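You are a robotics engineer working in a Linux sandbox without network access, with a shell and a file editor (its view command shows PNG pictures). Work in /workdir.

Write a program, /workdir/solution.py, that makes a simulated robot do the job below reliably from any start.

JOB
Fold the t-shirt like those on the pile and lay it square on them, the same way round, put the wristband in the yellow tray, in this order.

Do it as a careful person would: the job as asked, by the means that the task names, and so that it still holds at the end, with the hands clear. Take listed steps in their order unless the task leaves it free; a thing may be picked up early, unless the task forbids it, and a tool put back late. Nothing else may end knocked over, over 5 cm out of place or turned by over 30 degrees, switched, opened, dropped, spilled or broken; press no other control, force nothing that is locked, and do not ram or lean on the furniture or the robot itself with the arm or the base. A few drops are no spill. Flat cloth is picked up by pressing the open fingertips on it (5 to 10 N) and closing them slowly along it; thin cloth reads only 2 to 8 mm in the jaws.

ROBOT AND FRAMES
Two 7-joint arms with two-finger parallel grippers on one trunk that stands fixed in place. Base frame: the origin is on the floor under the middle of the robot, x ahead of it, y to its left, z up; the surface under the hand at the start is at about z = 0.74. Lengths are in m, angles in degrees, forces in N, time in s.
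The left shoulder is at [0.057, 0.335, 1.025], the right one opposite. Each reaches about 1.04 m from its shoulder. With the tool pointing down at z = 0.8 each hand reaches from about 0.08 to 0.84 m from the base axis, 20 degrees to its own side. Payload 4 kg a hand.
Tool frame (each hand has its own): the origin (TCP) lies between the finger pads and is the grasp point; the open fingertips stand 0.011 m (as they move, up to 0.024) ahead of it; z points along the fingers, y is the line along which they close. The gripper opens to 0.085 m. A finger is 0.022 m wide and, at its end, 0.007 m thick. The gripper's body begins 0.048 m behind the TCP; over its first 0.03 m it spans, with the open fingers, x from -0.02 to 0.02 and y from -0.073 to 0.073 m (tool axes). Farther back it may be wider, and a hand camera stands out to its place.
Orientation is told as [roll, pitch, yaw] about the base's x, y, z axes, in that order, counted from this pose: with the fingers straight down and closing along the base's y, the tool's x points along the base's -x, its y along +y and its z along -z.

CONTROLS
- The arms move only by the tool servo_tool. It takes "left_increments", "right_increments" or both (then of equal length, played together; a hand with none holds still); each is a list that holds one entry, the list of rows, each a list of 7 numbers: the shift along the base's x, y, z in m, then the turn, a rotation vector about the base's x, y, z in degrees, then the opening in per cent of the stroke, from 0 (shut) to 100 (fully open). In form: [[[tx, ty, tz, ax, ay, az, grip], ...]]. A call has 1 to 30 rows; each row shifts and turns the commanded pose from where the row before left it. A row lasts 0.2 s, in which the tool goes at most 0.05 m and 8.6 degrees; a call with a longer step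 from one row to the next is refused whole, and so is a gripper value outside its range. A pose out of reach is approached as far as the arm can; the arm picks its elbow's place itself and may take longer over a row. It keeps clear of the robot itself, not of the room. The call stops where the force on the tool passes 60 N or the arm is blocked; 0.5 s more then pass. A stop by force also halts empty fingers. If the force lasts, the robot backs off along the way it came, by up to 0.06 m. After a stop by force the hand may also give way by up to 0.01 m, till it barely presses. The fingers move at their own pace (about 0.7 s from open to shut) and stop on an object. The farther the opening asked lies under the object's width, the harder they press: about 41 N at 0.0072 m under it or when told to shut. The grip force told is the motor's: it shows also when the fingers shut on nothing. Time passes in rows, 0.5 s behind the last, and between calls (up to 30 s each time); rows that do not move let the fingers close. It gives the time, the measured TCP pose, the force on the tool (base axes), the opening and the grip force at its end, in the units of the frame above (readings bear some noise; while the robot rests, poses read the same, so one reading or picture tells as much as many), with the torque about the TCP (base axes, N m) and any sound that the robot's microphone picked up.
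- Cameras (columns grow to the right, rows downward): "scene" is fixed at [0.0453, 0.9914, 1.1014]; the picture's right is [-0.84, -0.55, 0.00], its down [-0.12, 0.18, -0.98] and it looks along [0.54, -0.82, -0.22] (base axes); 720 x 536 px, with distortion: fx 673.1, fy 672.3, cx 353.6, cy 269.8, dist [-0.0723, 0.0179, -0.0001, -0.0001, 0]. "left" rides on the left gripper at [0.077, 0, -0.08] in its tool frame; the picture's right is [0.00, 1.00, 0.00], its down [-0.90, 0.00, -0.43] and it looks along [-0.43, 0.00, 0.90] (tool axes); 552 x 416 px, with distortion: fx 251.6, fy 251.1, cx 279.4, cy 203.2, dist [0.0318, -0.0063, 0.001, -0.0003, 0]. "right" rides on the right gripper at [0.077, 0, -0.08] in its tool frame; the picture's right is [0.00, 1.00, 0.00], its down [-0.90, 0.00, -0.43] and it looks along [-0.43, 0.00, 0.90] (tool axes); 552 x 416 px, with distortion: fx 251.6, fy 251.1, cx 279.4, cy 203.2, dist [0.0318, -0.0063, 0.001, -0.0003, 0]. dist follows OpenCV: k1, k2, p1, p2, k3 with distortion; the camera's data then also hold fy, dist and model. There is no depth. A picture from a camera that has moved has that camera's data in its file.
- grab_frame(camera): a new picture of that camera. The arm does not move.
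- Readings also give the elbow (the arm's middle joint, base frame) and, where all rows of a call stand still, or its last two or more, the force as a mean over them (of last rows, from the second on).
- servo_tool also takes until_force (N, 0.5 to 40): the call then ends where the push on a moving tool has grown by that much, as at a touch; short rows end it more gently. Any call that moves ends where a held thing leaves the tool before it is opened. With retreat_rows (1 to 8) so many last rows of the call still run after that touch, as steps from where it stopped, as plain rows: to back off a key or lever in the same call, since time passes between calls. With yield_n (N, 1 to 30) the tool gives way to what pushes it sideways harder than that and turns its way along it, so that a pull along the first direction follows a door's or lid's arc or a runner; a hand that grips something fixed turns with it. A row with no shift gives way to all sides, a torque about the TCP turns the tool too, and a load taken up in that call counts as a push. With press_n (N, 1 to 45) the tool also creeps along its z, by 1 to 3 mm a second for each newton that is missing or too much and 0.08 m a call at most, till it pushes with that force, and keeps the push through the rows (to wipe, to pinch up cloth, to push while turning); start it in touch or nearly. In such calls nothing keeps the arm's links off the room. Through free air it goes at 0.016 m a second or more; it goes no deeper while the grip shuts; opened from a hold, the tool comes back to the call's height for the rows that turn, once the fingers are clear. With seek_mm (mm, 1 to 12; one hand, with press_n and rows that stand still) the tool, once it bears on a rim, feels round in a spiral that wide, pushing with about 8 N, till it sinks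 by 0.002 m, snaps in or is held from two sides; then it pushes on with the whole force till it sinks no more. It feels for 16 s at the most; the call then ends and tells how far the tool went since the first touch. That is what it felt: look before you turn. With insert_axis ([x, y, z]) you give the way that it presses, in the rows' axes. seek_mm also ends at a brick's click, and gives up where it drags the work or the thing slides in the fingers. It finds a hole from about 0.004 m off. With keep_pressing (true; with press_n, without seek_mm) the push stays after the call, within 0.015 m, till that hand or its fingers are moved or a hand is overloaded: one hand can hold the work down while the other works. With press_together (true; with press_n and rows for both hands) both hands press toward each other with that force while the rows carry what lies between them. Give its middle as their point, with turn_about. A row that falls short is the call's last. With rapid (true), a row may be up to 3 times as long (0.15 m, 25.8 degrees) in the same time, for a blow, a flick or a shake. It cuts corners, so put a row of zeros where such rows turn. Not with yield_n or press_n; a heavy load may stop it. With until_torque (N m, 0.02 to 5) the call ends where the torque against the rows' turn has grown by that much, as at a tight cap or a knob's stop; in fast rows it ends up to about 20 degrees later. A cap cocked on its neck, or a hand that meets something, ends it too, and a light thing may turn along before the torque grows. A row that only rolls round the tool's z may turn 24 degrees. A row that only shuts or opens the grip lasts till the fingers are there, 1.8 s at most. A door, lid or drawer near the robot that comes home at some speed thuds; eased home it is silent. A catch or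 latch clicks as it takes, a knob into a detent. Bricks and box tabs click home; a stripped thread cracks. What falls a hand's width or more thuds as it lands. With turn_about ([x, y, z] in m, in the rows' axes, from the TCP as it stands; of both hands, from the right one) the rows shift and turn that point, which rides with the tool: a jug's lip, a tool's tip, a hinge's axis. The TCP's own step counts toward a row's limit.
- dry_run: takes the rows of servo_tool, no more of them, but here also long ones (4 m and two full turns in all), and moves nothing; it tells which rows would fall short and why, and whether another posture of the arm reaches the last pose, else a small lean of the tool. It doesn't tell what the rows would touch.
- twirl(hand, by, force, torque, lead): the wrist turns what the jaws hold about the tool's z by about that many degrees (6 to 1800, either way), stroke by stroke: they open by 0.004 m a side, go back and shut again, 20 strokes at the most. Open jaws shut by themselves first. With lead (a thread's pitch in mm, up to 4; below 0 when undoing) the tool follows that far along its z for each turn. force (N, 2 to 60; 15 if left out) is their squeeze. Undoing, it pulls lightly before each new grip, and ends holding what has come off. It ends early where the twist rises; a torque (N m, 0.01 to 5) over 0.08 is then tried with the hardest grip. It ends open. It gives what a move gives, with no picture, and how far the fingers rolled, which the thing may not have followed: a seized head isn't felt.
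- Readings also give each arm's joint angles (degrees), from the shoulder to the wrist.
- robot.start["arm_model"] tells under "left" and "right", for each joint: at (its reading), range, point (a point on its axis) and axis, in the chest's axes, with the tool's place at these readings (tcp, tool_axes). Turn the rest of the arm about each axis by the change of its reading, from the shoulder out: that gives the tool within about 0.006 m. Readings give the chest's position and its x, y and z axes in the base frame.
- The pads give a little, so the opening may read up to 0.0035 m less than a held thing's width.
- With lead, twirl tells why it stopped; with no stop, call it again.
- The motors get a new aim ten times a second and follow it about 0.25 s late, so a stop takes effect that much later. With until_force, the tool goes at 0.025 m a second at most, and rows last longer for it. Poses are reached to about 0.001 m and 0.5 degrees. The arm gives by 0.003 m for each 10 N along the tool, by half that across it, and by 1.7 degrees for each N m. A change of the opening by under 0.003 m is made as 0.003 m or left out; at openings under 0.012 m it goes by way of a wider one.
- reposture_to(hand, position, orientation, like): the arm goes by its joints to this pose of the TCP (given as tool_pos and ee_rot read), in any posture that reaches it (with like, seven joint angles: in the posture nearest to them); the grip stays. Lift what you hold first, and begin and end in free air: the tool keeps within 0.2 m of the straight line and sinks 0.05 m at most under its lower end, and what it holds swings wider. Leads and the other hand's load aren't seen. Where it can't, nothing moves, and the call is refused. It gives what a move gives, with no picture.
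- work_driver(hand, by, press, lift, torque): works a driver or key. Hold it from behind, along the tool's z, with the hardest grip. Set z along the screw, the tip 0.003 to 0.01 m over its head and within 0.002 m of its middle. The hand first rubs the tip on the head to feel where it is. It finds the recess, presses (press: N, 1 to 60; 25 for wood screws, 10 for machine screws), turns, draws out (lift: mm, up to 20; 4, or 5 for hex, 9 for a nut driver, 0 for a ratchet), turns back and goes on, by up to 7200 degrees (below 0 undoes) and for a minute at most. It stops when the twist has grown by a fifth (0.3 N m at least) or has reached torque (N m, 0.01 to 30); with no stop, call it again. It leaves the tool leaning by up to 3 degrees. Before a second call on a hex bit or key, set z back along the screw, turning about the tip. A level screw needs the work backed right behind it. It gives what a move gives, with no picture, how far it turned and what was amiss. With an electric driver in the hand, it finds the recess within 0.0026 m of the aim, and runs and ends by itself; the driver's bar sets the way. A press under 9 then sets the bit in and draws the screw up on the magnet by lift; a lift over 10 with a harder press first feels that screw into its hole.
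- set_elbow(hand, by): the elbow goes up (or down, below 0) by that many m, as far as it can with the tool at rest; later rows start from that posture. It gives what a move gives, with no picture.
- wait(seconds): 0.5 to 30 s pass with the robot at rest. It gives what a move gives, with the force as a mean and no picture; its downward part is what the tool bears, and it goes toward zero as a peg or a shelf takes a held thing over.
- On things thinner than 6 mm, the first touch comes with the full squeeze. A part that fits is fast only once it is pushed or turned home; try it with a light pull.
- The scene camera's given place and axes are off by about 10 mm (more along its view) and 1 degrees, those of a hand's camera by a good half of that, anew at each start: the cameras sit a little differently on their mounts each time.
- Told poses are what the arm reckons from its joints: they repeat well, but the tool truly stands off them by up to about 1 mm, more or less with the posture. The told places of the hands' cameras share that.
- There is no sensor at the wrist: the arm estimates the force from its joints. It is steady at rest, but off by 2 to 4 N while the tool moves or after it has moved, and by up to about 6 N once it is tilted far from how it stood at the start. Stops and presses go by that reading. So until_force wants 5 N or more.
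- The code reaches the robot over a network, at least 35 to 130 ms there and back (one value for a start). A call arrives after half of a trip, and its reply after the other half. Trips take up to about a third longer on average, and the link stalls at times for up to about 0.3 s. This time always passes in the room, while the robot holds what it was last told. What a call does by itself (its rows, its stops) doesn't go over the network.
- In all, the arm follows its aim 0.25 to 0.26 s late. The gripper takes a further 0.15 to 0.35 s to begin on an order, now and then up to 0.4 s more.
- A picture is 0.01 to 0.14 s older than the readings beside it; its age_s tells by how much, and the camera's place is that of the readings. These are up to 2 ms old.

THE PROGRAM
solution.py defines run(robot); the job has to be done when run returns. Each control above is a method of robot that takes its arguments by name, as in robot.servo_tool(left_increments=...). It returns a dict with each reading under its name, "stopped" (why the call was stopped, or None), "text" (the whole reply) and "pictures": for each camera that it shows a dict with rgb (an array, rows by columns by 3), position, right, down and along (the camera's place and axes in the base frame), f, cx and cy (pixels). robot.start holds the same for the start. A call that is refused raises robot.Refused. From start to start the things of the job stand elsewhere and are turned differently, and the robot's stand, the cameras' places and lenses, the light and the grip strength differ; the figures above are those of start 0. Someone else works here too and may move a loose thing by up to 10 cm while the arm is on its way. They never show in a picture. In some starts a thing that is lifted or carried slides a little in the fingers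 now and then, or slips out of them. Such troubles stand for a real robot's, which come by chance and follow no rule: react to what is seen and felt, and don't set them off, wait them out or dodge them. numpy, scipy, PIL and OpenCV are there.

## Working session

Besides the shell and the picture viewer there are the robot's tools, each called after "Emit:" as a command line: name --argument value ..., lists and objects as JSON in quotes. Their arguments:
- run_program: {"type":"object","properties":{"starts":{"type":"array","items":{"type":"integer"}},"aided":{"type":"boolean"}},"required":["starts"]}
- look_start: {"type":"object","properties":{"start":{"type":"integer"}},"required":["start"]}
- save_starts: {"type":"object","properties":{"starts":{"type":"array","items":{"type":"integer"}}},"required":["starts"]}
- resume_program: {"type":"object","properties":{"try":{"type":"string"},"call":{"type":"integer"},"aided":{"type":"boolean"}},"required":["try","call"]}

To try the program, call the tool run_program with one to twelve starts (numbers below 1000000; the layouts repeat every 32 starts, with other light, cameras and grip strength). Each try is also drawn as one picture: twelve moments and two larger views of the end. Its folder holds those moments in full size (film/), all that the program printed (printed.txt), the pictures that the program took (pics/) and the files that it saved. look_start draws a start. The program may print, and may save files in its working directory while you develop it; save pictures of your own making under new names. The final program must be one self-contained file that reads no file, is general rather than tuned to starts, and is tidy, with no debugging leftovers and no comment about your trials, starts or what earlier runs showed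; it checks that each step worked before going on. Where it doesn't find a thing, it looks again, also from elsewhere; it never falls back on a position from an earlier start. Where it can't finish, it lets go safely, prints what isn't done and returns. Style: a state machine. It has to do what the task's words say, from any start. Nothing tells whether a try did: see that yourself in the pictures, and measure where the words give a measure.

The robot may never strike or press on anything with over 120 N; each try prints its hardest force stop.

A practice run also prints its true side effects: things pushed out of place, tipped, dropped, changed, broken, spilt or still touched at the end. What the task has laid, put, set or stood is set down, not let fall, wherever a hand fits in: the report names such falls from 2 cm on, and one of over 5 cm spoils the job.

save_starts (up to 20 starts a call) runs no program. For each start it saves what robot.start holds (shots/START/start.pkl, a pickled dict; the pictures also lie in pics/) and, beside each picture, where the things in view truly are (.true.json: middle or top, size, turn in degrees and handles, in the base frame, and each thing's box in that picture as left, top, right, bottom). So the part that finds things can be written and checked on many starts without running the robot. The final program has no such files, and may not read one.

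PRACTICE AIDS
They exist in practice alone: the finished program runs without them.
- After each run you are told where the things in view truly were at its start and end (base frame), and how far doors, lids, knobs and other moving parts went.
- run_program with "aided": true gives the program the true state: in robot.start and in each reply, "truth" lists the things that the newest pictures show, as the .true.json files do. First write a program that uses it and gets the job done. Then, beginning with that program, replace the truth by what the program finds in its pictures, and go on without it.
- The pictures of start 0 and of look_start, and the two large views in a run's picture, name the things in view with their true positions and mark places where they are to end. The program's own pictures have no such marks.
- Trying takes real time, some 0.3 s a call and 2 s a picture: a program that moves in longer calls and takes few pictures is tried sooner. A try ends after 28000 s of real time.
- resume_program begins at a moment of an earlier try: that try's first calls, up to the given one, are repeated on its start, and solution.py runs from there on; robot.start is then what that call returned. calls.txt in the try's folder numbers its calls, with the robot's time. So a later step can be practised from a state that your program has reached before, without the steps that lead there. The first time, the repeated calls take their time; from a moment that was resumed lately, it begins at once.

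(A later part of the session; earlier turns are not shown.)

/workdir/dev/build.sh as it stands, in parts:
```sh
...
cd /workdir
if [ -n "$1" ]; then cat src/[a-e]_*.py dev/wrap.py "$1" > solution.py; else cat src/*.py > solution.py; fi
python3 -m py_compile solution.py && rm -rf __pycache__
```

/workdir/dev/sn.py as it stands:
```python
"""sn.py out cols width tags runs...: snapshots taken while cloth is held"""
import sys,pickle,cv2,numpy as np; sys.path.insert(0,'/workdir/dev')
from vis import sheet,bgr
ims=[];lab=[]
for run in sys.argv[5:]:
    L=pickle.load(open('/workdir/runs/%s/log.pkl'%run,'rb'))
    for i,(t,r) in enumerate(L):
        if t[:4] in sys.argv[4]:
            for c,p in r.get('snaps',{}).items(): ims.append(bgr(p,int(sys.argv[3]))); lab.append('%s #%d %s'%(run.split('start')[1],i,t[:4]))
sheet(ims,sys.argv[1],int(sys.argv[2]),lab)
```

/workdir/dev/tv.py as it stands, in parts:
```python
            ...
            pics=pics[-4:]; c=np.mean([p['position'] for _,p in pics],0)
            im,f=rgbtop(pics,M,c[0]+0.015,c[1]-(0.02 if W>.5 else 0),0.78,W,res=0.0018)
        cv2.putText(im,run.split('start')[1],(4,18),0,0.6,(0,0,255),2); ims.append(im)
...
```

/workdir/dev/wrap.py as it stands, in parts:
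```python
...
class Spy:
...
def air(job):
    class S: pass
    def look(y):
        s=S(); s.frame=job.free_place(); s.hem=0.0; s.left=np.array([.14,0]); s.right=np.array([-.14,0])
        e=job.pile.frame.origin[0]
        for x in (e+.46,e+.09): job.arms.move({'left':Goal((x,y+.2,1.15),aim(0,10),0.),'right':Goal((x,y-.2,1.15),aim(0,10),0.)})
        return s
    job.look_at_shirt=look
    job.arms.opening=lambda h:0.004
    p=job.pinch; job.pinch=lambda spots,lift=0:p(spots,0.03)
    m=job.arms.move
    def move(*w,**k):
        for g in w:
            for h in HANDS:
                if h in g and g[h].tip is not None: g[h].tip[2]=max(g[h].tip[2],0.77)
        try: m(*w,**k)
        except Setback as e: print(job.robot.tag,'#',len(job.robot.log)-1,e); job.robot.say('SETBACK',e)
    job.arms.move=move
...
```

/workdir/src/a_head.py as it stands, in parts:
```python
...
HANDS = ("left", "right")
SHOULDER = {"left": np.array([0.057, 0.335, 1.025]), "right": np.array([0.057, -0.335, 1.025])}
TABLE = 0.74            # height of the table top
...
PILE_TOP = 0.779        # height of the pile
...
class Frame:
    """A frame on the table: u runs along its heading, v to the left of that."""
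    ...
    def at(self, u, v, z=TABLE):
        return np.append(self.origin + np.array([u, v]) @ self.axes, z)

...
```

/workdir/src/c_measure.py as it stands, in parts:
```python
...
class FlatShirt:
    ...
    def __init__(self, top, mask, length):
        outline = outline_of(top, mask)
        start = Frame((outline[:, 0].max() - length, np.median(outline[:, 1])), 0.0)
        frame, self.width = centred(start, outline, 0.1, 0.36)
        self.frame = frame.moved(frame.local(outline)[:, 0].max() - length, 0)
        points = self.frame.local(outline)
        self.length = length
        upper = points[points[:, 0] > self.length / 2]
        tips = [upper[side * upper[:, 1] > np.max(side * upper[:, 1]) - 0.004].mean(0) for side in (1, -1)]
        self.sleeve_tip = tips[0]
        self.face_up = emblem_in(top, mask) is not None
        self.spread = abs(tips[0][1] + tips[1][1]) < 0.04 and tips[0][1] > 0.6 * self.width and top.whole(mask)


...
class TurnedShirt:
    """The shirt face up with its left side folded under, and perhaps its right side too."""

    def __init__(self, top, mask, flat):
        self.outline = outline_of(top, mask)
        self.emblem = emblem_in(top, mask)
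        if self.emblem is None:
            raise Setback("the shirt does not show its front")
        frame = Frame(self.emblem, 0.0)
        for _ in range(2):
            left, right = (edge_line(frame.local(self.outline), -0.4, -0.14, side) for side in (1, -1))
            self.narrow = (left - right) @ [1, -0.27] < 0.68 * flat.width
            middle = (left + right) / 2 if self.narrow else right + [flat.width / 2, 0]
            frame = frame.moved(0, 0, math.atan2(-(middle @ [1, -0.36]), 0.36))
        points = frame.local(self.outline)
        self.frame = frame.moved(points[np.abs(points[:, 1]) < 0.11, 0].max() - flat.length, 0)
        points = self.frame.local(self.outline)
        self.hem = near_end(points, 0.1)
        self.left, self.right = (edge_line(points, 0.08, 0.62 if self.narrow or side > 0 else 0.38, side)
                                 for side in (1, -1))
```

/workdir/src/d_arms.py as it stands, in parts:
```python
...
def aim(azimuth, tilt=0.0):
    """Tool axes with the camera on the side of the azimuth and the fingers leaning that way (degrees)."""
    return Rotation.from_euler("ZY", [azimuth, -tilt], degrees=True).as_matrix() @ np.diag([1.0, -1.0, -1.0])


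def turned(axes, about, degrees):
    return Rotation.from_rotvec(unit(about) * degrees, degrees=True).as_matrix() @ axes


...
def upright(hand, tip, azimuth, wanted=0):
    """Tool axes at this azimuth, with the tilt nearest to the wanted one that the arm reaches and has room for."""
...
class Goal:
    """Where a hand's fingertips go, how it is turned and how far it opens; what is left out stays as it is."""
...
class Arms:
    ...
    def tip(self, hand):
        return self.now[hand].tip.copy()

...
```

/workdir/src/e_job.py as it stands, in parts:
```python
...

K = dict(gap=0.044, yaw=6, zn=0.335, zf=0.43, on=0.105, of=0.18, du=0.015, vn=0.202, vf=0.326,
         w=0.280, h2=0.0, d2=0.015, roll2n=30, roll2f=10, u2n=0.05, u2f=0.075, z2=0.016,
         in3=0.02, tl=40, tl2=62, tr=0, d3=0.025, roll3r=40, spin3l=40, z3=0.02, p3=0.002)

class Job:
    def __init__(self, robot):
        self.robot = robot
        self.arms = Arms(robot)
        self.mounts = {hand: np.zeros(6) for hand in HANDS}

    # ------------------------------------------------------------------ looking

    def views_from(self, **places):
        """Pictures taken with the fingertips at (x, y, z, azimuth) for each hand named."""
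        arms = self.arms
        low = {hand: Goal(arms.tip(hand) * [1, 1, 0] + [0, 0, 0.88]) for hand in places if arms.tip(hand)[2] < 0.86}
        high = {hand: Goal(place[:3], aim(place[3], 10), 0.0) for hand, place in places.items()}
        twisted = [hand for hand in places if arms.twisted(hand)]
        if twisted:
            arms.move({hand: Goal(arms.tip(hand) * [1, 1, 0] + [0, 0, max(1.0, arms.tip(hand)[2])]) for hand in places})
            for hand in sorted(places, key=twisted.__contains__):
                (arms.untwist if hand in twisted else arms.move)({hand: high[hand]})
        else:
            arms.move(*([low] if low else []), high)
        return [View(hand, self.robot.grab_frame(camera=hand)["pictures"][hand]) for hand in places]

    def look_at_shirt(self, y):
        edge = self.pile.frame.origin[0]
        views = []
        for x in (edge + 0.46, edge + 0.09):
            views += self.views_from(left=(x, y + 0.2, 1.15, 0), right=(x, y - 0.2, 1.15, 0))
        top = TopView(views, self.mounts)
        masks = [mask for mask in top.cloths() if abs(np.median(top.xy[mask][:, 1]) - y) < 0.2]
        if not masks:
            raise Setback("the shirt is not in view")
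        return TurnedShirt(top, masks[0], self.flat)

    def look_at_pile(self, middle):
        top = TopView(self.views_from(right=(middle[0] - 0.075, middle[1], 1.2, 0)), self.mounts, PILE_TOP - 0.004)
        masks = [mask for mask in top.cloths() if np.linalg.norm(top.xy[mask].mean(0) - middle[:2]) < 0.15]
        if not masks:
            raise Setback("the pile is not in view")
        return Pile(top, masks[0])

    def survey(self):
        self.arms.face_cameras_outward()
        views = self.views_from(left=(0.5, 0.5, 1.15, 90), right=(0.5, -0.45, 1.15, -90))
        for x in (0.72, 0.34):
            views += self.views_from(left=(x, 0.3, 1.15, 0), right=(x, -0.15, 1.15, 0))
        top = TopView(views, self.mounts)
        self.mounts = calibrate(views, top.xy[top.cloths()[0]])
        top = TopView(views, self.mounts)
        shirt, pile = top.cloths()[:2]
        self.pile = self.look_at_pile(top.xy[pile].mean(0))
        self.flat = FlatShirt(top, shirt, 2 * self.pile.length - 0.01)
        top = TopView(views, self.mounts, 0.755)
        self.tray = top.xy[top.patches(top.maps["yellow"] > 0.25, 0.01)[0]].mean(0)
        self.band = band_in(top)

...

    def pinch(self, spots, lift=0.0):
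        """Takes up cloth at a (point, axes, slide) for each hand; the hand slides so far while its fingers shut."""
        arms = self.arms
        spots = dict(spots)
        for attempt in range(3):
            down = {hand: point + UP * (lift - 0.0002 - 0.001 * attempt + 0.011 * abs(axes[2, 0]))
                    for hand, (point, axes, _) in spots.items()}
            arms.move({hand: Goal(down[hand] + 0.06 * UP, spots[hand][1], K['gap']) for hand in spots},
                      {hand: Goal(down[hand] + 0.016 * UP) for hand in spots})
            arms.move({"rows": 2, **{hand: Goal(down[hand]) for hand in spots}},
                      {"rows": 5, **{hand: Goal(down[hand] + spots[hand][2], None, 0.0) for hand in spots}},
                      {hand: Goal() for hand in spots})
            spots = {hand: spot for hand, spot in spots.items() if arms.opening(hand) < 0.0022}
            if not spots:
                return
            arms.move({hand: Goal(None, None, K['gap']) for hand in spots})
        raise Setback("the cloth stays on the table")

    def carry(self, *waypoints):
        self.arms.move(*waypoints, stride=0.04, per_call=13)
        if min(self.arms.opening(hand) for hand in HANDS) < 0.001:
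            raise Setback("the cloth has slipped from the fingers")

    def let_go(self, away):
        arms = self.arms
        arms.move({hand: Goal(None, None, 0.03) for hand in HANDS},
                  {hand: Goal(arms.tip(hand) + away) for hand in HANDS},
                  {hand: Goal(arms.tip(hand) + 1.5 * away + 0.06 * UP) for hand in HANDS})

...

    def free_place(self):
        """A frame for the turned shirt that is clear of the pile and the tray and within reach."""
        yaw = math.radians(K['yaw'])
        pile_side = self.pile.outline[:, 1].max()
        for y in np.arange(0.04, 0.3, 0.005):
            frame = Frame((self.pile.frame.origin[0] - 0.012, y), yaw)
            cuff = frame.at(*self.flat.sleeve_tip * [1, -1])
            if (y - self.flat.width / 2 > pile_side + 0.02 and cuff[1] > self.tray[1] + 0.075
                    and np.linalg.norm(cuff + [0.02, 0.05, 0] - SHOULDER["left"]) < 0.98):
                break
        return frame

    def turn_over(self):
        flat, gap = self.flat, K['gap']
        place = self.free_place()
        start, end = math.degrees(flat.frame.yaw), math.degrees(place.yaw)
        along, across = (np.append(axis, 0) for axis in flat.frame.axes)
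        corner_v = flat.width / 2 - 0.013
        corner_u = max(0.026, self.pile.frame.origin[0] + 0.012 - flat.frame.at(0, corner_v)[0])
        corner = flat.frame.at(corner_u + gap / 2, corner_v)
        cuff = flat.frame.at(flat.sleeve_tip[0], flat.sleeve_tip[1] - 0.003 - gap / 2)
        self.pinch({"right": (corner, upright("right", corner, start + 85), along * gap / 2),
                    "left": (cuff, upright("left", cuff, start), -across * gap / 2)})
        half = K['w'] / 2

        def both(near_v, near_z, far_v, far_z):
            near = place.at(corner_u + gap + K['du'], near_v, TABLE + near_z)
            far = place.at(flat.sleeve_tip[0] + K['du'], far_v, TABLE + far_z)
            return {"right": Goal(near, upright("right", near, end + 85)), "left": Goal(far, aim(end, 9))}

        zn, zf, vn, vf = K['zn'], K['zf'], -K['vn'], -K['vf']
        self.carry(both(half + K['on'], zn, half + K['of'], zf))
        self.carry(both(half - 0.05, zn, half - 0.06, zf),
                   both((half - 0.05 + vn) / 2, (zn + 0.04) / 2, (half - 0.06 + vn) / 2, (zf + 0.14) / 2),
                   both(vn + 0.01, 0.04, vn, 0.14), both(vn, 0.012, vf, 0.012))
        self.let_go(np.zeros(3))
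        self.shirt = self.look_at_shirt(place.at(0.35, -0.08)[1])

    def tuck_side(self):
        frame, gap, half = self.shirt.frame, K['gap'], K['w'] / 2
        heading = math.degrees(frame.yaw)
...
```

View /workdir/view/a.png

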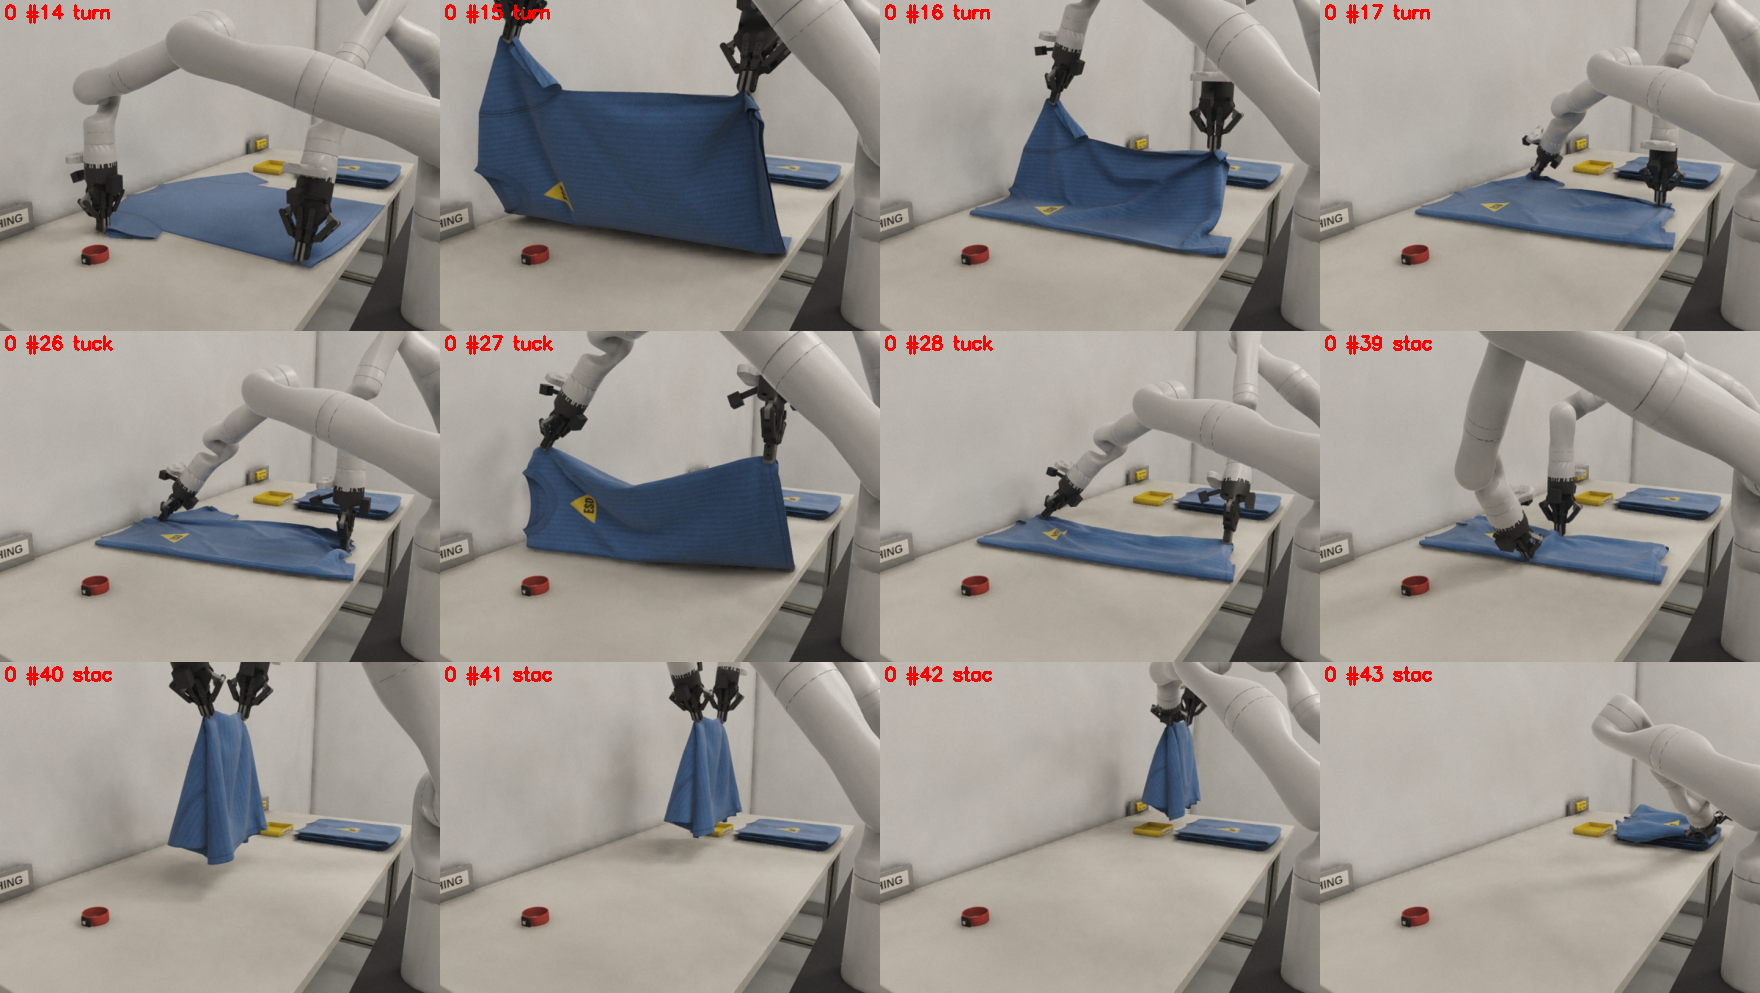

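```bash
cd /workdir && python3 dev/sn.py view/a.png 4 400 tuck,stac 011_start30 011_start8; grep -A2 -h 'n=8 \|n=11' runs/011_start{30,4}/trace.txt | grep -A2 stack | cut -c1-100 | grep -v '^--' | head -24
```

```text
#36/43 stack n=11 t=77.1 wall=783  
     r [0.3423, -0.5834, 1.2235] F [0.5, 1.3, 0.4] o 0.0 [-32   5  19  69 -10 100  49]
#38/45 stack n=18 t=82.2 wall=798  
#39/47 stack n=8 t=86.4 wall=862  
     l [0.5598, 0.1859, 0.7693] F [2.5, -0.7, 10.5] o 0.0088 [-16  53 -15 101 -51  38 134]
     r [0.5856, 0.0018, 0.7699] F [0.7, 0.6, 7.7] o 0.0076 [  34   58    5   65   -5   57 -111]
#40/49 stack n=11 t=89.5 wall=905  
     l [0.5581, 0.1858, 1.1647] F [2.8, 0.0, 0.2] o 0.0084 [-12  23  -8  70 -37  86  89]
     r [0.5802, -0.0026, 1.1693] F [0.0, -0.3, -1.2] o 0.0071 [  34   38    6   31   -4  100 -113]
#48/60 stack n=11 t=113.2 wall=1072  
     r [0.343, -0.5843, 1.2238] F [0.4, -0.1, -1.3] o 0.0 [-82   8 -42  68  -1  98  41]
== stack u [-0.023  0.01 ] v [-0.026  0.039] emblem [-0.007  0.018]
#2/2 survey n=11 t=7.8 wall=14  
#39/47 stack n=8 t=87.8 wall=967  
     l [0.5574, 0.2041, 0.7691] F [-0.3, -0.3, 2.7] o 0.0053 [-32  61 -40  97 -10  32 103]
     r [0.5736, -0.0014, 0.7686] F [-1.3, -0.9, 5.2] o 0.008 [  30   57   -5   68    5   55 -121]
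#40/48 stack n=11 t=89.3 wall=983 stopped in row 4 (right hand): the held thing left the tool; the c
     l [0.5571, 0.2041, 0.9052] F [0.8, -1.3, -1.7] o 0.0021 [-35  46 -44  95 -13  47  96]
     r [0.5718, -0.0018, 0.906] F [-2.1, 0.1, 0.2] o 0.0 [  30   47   -4   60    3   72 -120]
```

View /workdir/view/a.png

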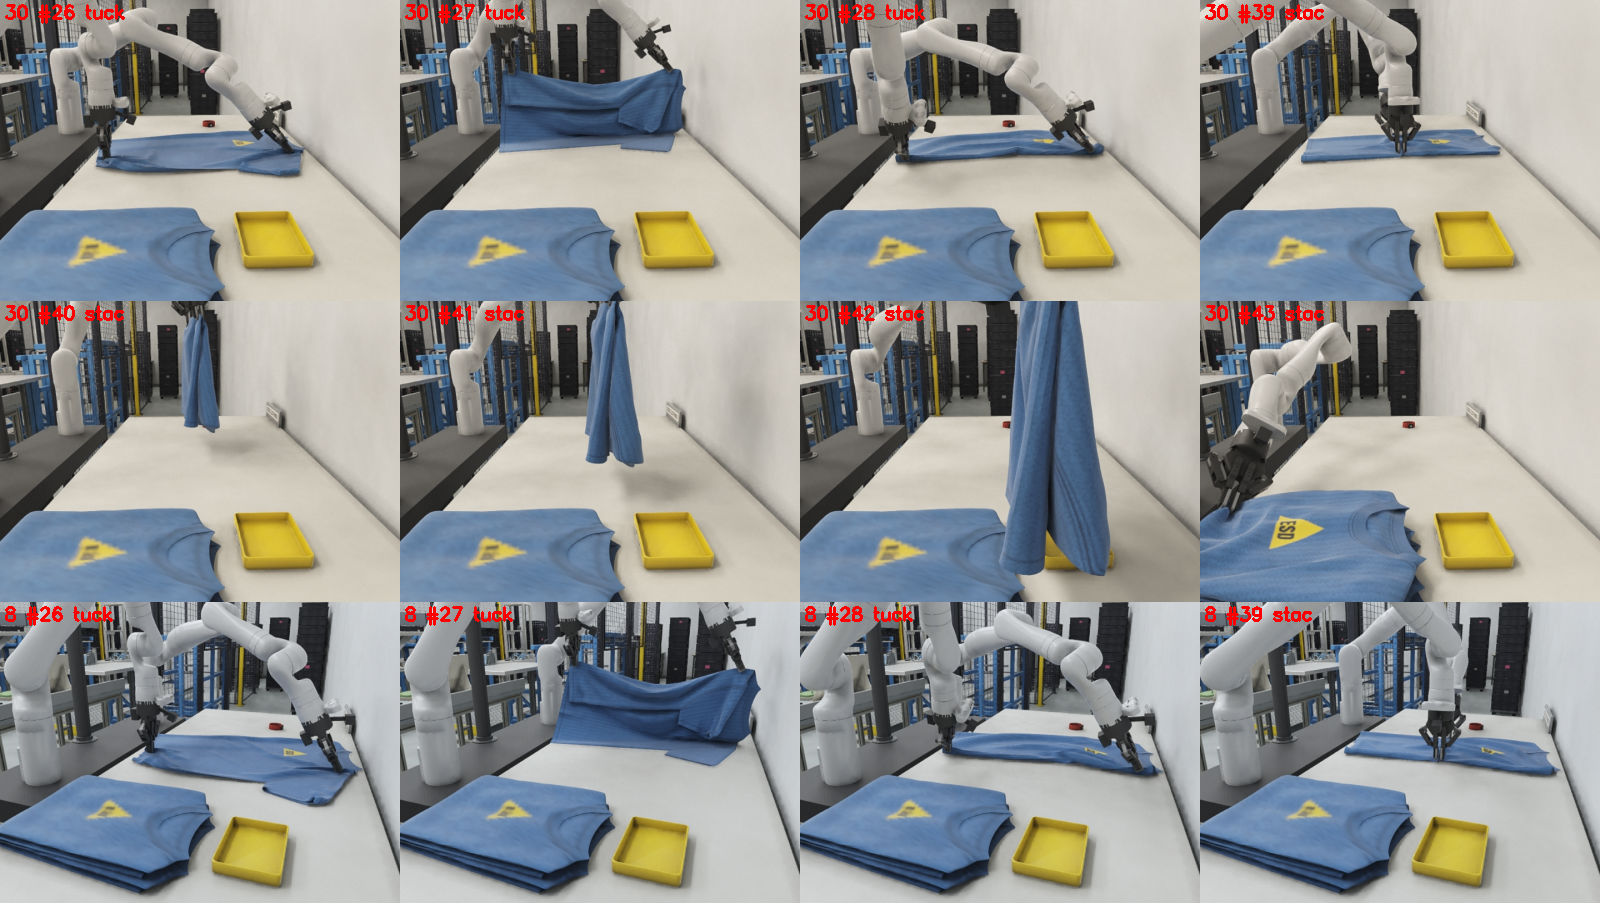

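```bash
cd /workdir
python3 - <<'E'
def sub(f,a,b):
    s=open(f).read(); assert a in s,(f,a); open(f,'w').write(s.replace(a,b))
def between(f,a,b,new):
    s=open(f).read(); i=s.index(a); j=s.index(b,i) if b else len(s); open(f,'w').write(s[:i]+new+s[j:])
J='src/e_job.py'
between(J,'K = dict','class Job','''K = dict(gap=0.044, zn=0.335, zf=0.43, on=0.105, of=0.18, du=0.0, s1=0.015, vn=0.0, vf=0.0, roll1=35,
         w=0.280, h2=-0.01, d2=0.015, roll2n=30, roll2f=10, u2n=0.04, u2f=0.075, z2=0.016, s2=0.02,
         in3=0.055, tl=25, tl2=45, tr=0, d3=0.025, roll3r=35, spin3l=25, z3=0.02, p3=-0.0005, gap3=0.05, s3=0.004)


''')
sub(J,"aim(place[3], 10), 0.0)","aim(*place[3:]), 0.0)")
sub(J,"(x, y, z, azimuth) for","(x, y, z, azimuth, tilt) for")
sub(J,'''        for x in (edge + 0.46, edge + 0.09):
            views += self.views_from(left=(x, y + 0.2, 1.15, 0), right=(x, y - 0.2, 1.15, 0))
''','''        for x, tilt in ((edge + 0.12, 10), (edge + 0.38, 20)):
            views += self.views_from(left=(x, y + 0.14, 1.17, 0, tilt), right=(x, y - 0.14, 1.17, 0, tilt))
''')
sub(J,"middle[1], 1.2, 0))","middle[1], 1.2, 0, 10))")
sub(J,"left=(0.5, 0.5, 1.15, 90), right=(0.5, -0.45, 1.15, -90)","left=(0.5, 0.5, 1.15, 90, 10), right=(0.5, -0.45, 1.15, -90, 10)")
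sub(J,'''        for x in (0.72, 0.34):
            views += self.views_from(left=(x, 0.3, 1.15, 0), right=(x, -0.15, 1.15, 0))
''','''        for x, tilt in ((0.66, 20), (0.34, 10)):
            views += self.views_from(left=(x, 0.3, 1.17, 0, tilt), right=(x, -0.15, 1.17, 0, tilt))
''')
sub(J,"def pinch(self, spots, lift=0.0):","def pinch(self, spots, gap, lift=0.0):")
sub(J,"spots[hand][1], K['gap'])","spots[hand][1], gap)")
sub(J,"Goal(None, None, K['gap'])","Goal(None, None, gap)")
between(J,'    def free_place',None,'''    def free_place(self):
        """A frame for the turned shirt that is clear of the pile and the tray and within reach."""
        least = max(self.pile.outline[:, 1].max(), self.tray[1] + 0.075) + 0.025 + K['w'] / 2
        for y in np.append(np.arange(-0.03, least, -0.005), least):
            frame = Frame((self.pile.frame.origin[0] - 0.012, y), 0.0)
            if np.linalg.norm(frame.at(*self.flat.sleeve_tip - [0, K['gap']]) - SHOULDER["right"]) < 0.985:
                break
        return frame

    def turn_over(self):
        flat, gap, half = self.flat, K['gap'], K['w'] / 2
        place = self.free_place()
        heading = math.degrees(flat.frame.yaw)
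        along, across = (np.append(axis, 0) for axis in flat.frame.axes)
        near_v, far_v = flat.width / 2 + 0.002 - gap, flat.sleeve_tip[1] - 0.003 - gap
        near_u = max(0.016, self.pile.frame.origin[0] + 0.01 - flat.frame.at(0, -near_v)[0])
        far_u = flat.sleeve_tip[0]
        corner, cuff = flat.frame.at(near_u, -near_v - gap / 2), flat.frame.at(far_u, -far_v - gap / 2)
        self.pinch({"left": (corner, aim(heading, -20), across * gap / 2),
                    "right": (cuff, upright("right", cuff, heading), across * gap / 2)}, gap, -0.0005)

        def both(near, far):
            return {"left": Goal(place.at(near_u + K['du'], near[0], TABLE + near[1]),
                                 turned(aim(0, -10), (1, 0, 0), -K['roll1'])),
                    "right": Goal(place.at(far_u + K['du'] + K['s1'], far[0], TABLE + far[1]), aim(0, 9))}

        zn, zf, vn, vf = K['zn'], K['zf'], near_v + K['vn'], far_v + K['vf']
        self.carry(both((-half - K['on'], zn), (-half - K['of'], zf)))
        self.carry(both((0.05 - half, zn), (0.06 - half, zf)), both((vn - 0.01, 0.04), (vn, 0.14)),
                   both((vn, 0.016), (vf, 0.016)))
        self.let_go(0.012 * across)
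        self.shirt = self.look_at_shirt(place.at(0.35, 0.08)[1])

    def tuck_side(self):
        frame, gap, half = self.shirt.frame, K['gap'], K['w'] / 2
        heading = math.degrees(frame.yaw)
        along, across = (np.append(axis, 0) for axis in frame.axes)
        near_u = max(self.shirt.hem + K['u2n'] - 0.01, self.pile.frame.origin[0] + 0.02 - frame.at(0, half)[0])
        far_u = self.flat.length - K['u2f']
        near, far = frame.at(near_u, half), frame.at(far_u, half)
        near_axes, far_axes = upright("left", near, heading), upright("right", far, heading)
        self.pinch({"left": (near, near_axes, -across * gap / 2), "right": (far, far_axes, -across * gap / 2)}, gap,
                   -0.0005)
        held = half - gap / 2
        height = half + held + K['h2']

        def both(v, z, near_roll, far_roll):
            return {"left": Goal(frame.at(near_u - K['s2'] / 2, v, TABLE + z), turned(near_axes, along, -near_roll)),
                    "right": Goal(frame.at(far_u + K['s2'] / 2, v, TABLE + z), turned(far_axes, along, -far_roll))}

        self.carry(both(0.02 - half, height, 15, 0))
        self.carry(both(held + K['d2'], K['z2'], K['roll2n'], K['roll2f']))
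        self.let_go(0.02 * across)
        self.shirt = self.look_at_shirt(frame.at(0.35, 0)[1])

    def stack(self):
        shirt, gap = self.shirt, K['gap3']
        self.pile = pile = self.look_at_pile(self.pile.frame.at(self.pile.length / 2, 0))
        frame = shirt.frame
        u = self.flat.length - pile.length + 0.002
        sides = {"left": shirt.left @ [1, u] - K['in3'], "right": shirt.right @ [1, u] + K['in3']}
        middle = (sides["left"] + sides["right"]) / 2
        heading = math.degrees(frame.yaw)
        axes = {"left": aim(heading - 90, K['tl']), "right": aim(heading - 90, K['tr'])}
        self.pinch({hand: (frame.at(u, sides[hand]), axes[hand], np.zeros(3)) for hand in HANDS}, gap, K['p3'])
        sides = {"left": sides["left"] + K['s3'] / 2, "right": sides["right"] - K['s3'] / 2}
        hang = pile.length - gap / 2
        heading = math.degrees(pile.frame.yaw)
        along, across = (np.append(axis, 0) for axis in pile.frame.axes)

        def over_pile(u, z, turn):
            left = aim(heading - 90, K['tl'] + turn * (K['tl2'] - K['tl']))
            return {"left": Goal(pile.frame.at(u, sides["left"] - middle, PILE_TOP + z),
                                 turned(left, left[:, 2], -turn * K['spin3l'])),
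                    "right": Goal(pile.frame.at(u, sides["right"] - middle, PILE_TOP + z),
                                  turned(aim(heading - 90, K['tr']), across, -turn * K['roll3r']))}

        self.carry({hand: Goal(frame.at(u, sides[hand], PILE_TOP + hang + 0.03)) for hand in HANDS})
        self.carry(over_pile(pile.length + K['d3'], hang + 0.03, 0))
        self.carry(over_pile(pile.length + K['d3'] - 0.01, hang, 0), over_pile(gap / 2 + 0.035, K['z3'] + 0.02, 0.9),
                   over_pile(gap / 2 + 0.005, K['z3'], 1))
        self.let_go(-0.02 * along)
        self.arms.move({hand: Goal(self.arms.tip(hand) + [0.1, 0, 0.1]) for hand in HANDS})
        self.views_from(left=(0.5, 0.2, 1.15, 0, 10))
        self.stacked = self.look_at_pile(pile.frame.at(pile.length / 2, 0))


''')
M='src/c_measure.py'
sub(M,"right + [flat.width / 2, 0]","left - [flat.width / 2, 0]")
sub(M,"0.62 if self.narrow or side > 0","0.62 if self.narrow or side < 0")
sub(M,"self.sleeve_tip = tips[0]","self.sleeve_tip = tips[1] * [1, -1]")
sub(M,"with its left side folded under, and perhaps its right side too","with the side toward the pile folded under, and perhaps the other side too")
between('dev/wrap.py',"        e=job.pile.frame.origin[0]","        return s","        e=job.pile.frame.origin[0]\n        job.views_from(left=(e+.38,y+.14,1.17,0,20),right=(e+.38,y-.14,1.17,0,20))\n")
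sub('dev/wrap.py',"lambda spots,lift=0:p(spots,0.03)","lambda spots,gap,lift=0:p(spots,gap,0.03)")
sub('dev/tv.py',"c[1]-(0.02 if W>.5 else 0)","c[1]+(0.03 if W>.5 else 0)")
sub('dev/tv.py',"c[0]+0.015","c[0]+0.05")
sub('dev/tv.py',"**40","**20")
E
echo 'AIR=True' > dev/cfg.py; dev/build.sh dev/cfg.py && python3 dev/fake2.py 010_start25 010_start8 010_start13 010_start6 011_start4
cat > dev/cfg.py <<'E'
def VARIANT(n): return {0:{}, 8:dict(s1=0.0,s2=0.03,in3=0.045), 13:dict(s1=0.025,s2=0.012,in3=0.065), 4:dict(spin3l=0,tl2=25), 25:dict(zn=0.36,zf=0.44,gap3=0.06), 30:dict(du=-0.01,s1=0.025,s2=0.025,h2=0.0)}[n%32]
E
dev/build.sh dev/cfg.py
```

```text
survey flat [0.172 0.194] 2.2 L 0.704 pile [ 0.198 -0.371] 1.2 0.275 0.357 place [ 0.186 -0.03 ]
turn_over
tuck_side
stack u [-0.002  0.   ] v [-0.007  0.004] emblem [-0.    -0.001]
010_start25 sim time 75
survey flat [0.19  0.022] -0.3 L 0.700 pile [ 0.194 -0.469] 0.5 0.274 0.355 place [ 0.182 -0.03 ]
turn_over
tuck_side
stack u [-0.002 -0.   ] v [-0.006  0.004] emblem [-0. -0.]
010_start8 sim time 75
survey flat [0.301 0.083] -2.6 L 0.703 pile [ 0.297 -0.493] 2.7 0.276 0.357 place [ 0.285 -0.12 ]
turn_over
tuck_side
stack u [-0.001  0.   ] v [-0.006  0.006] emblem [0.    0.001]
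010_start13 sim time 74
survey flat [ 0.288 -0.029] -0.4 L 0.706 pile [ 0.299 -0.579] 3.0 0.277 0.358 place [ 0.287 -0.11 ]
turn_over
tuck_side
stack u [-0.001  0.   ] v [-0.008  0.005] emblem [-0. -0.]
010_start6 sim time 77
^^^^^
                                                orientation=angles.tolist(), like=[0, 25, 0, 60, 0, 90, 0]))
                                                ^^^^^^^^^^^^^^^^^^^^^^^^^^^^^^^^^^^^^^^^^^^^^^^^^^^^^^^^^^^
  File "/workdir/solution.py", line 658, in call
    r=getattr(s.r,name)(**kw); s.calls+=1
      ~~~~~~~^^^^^^^^^^
AttributeError: 'Fake' object has no attribute 'reposture_to'

011_start4 sim time 9
```

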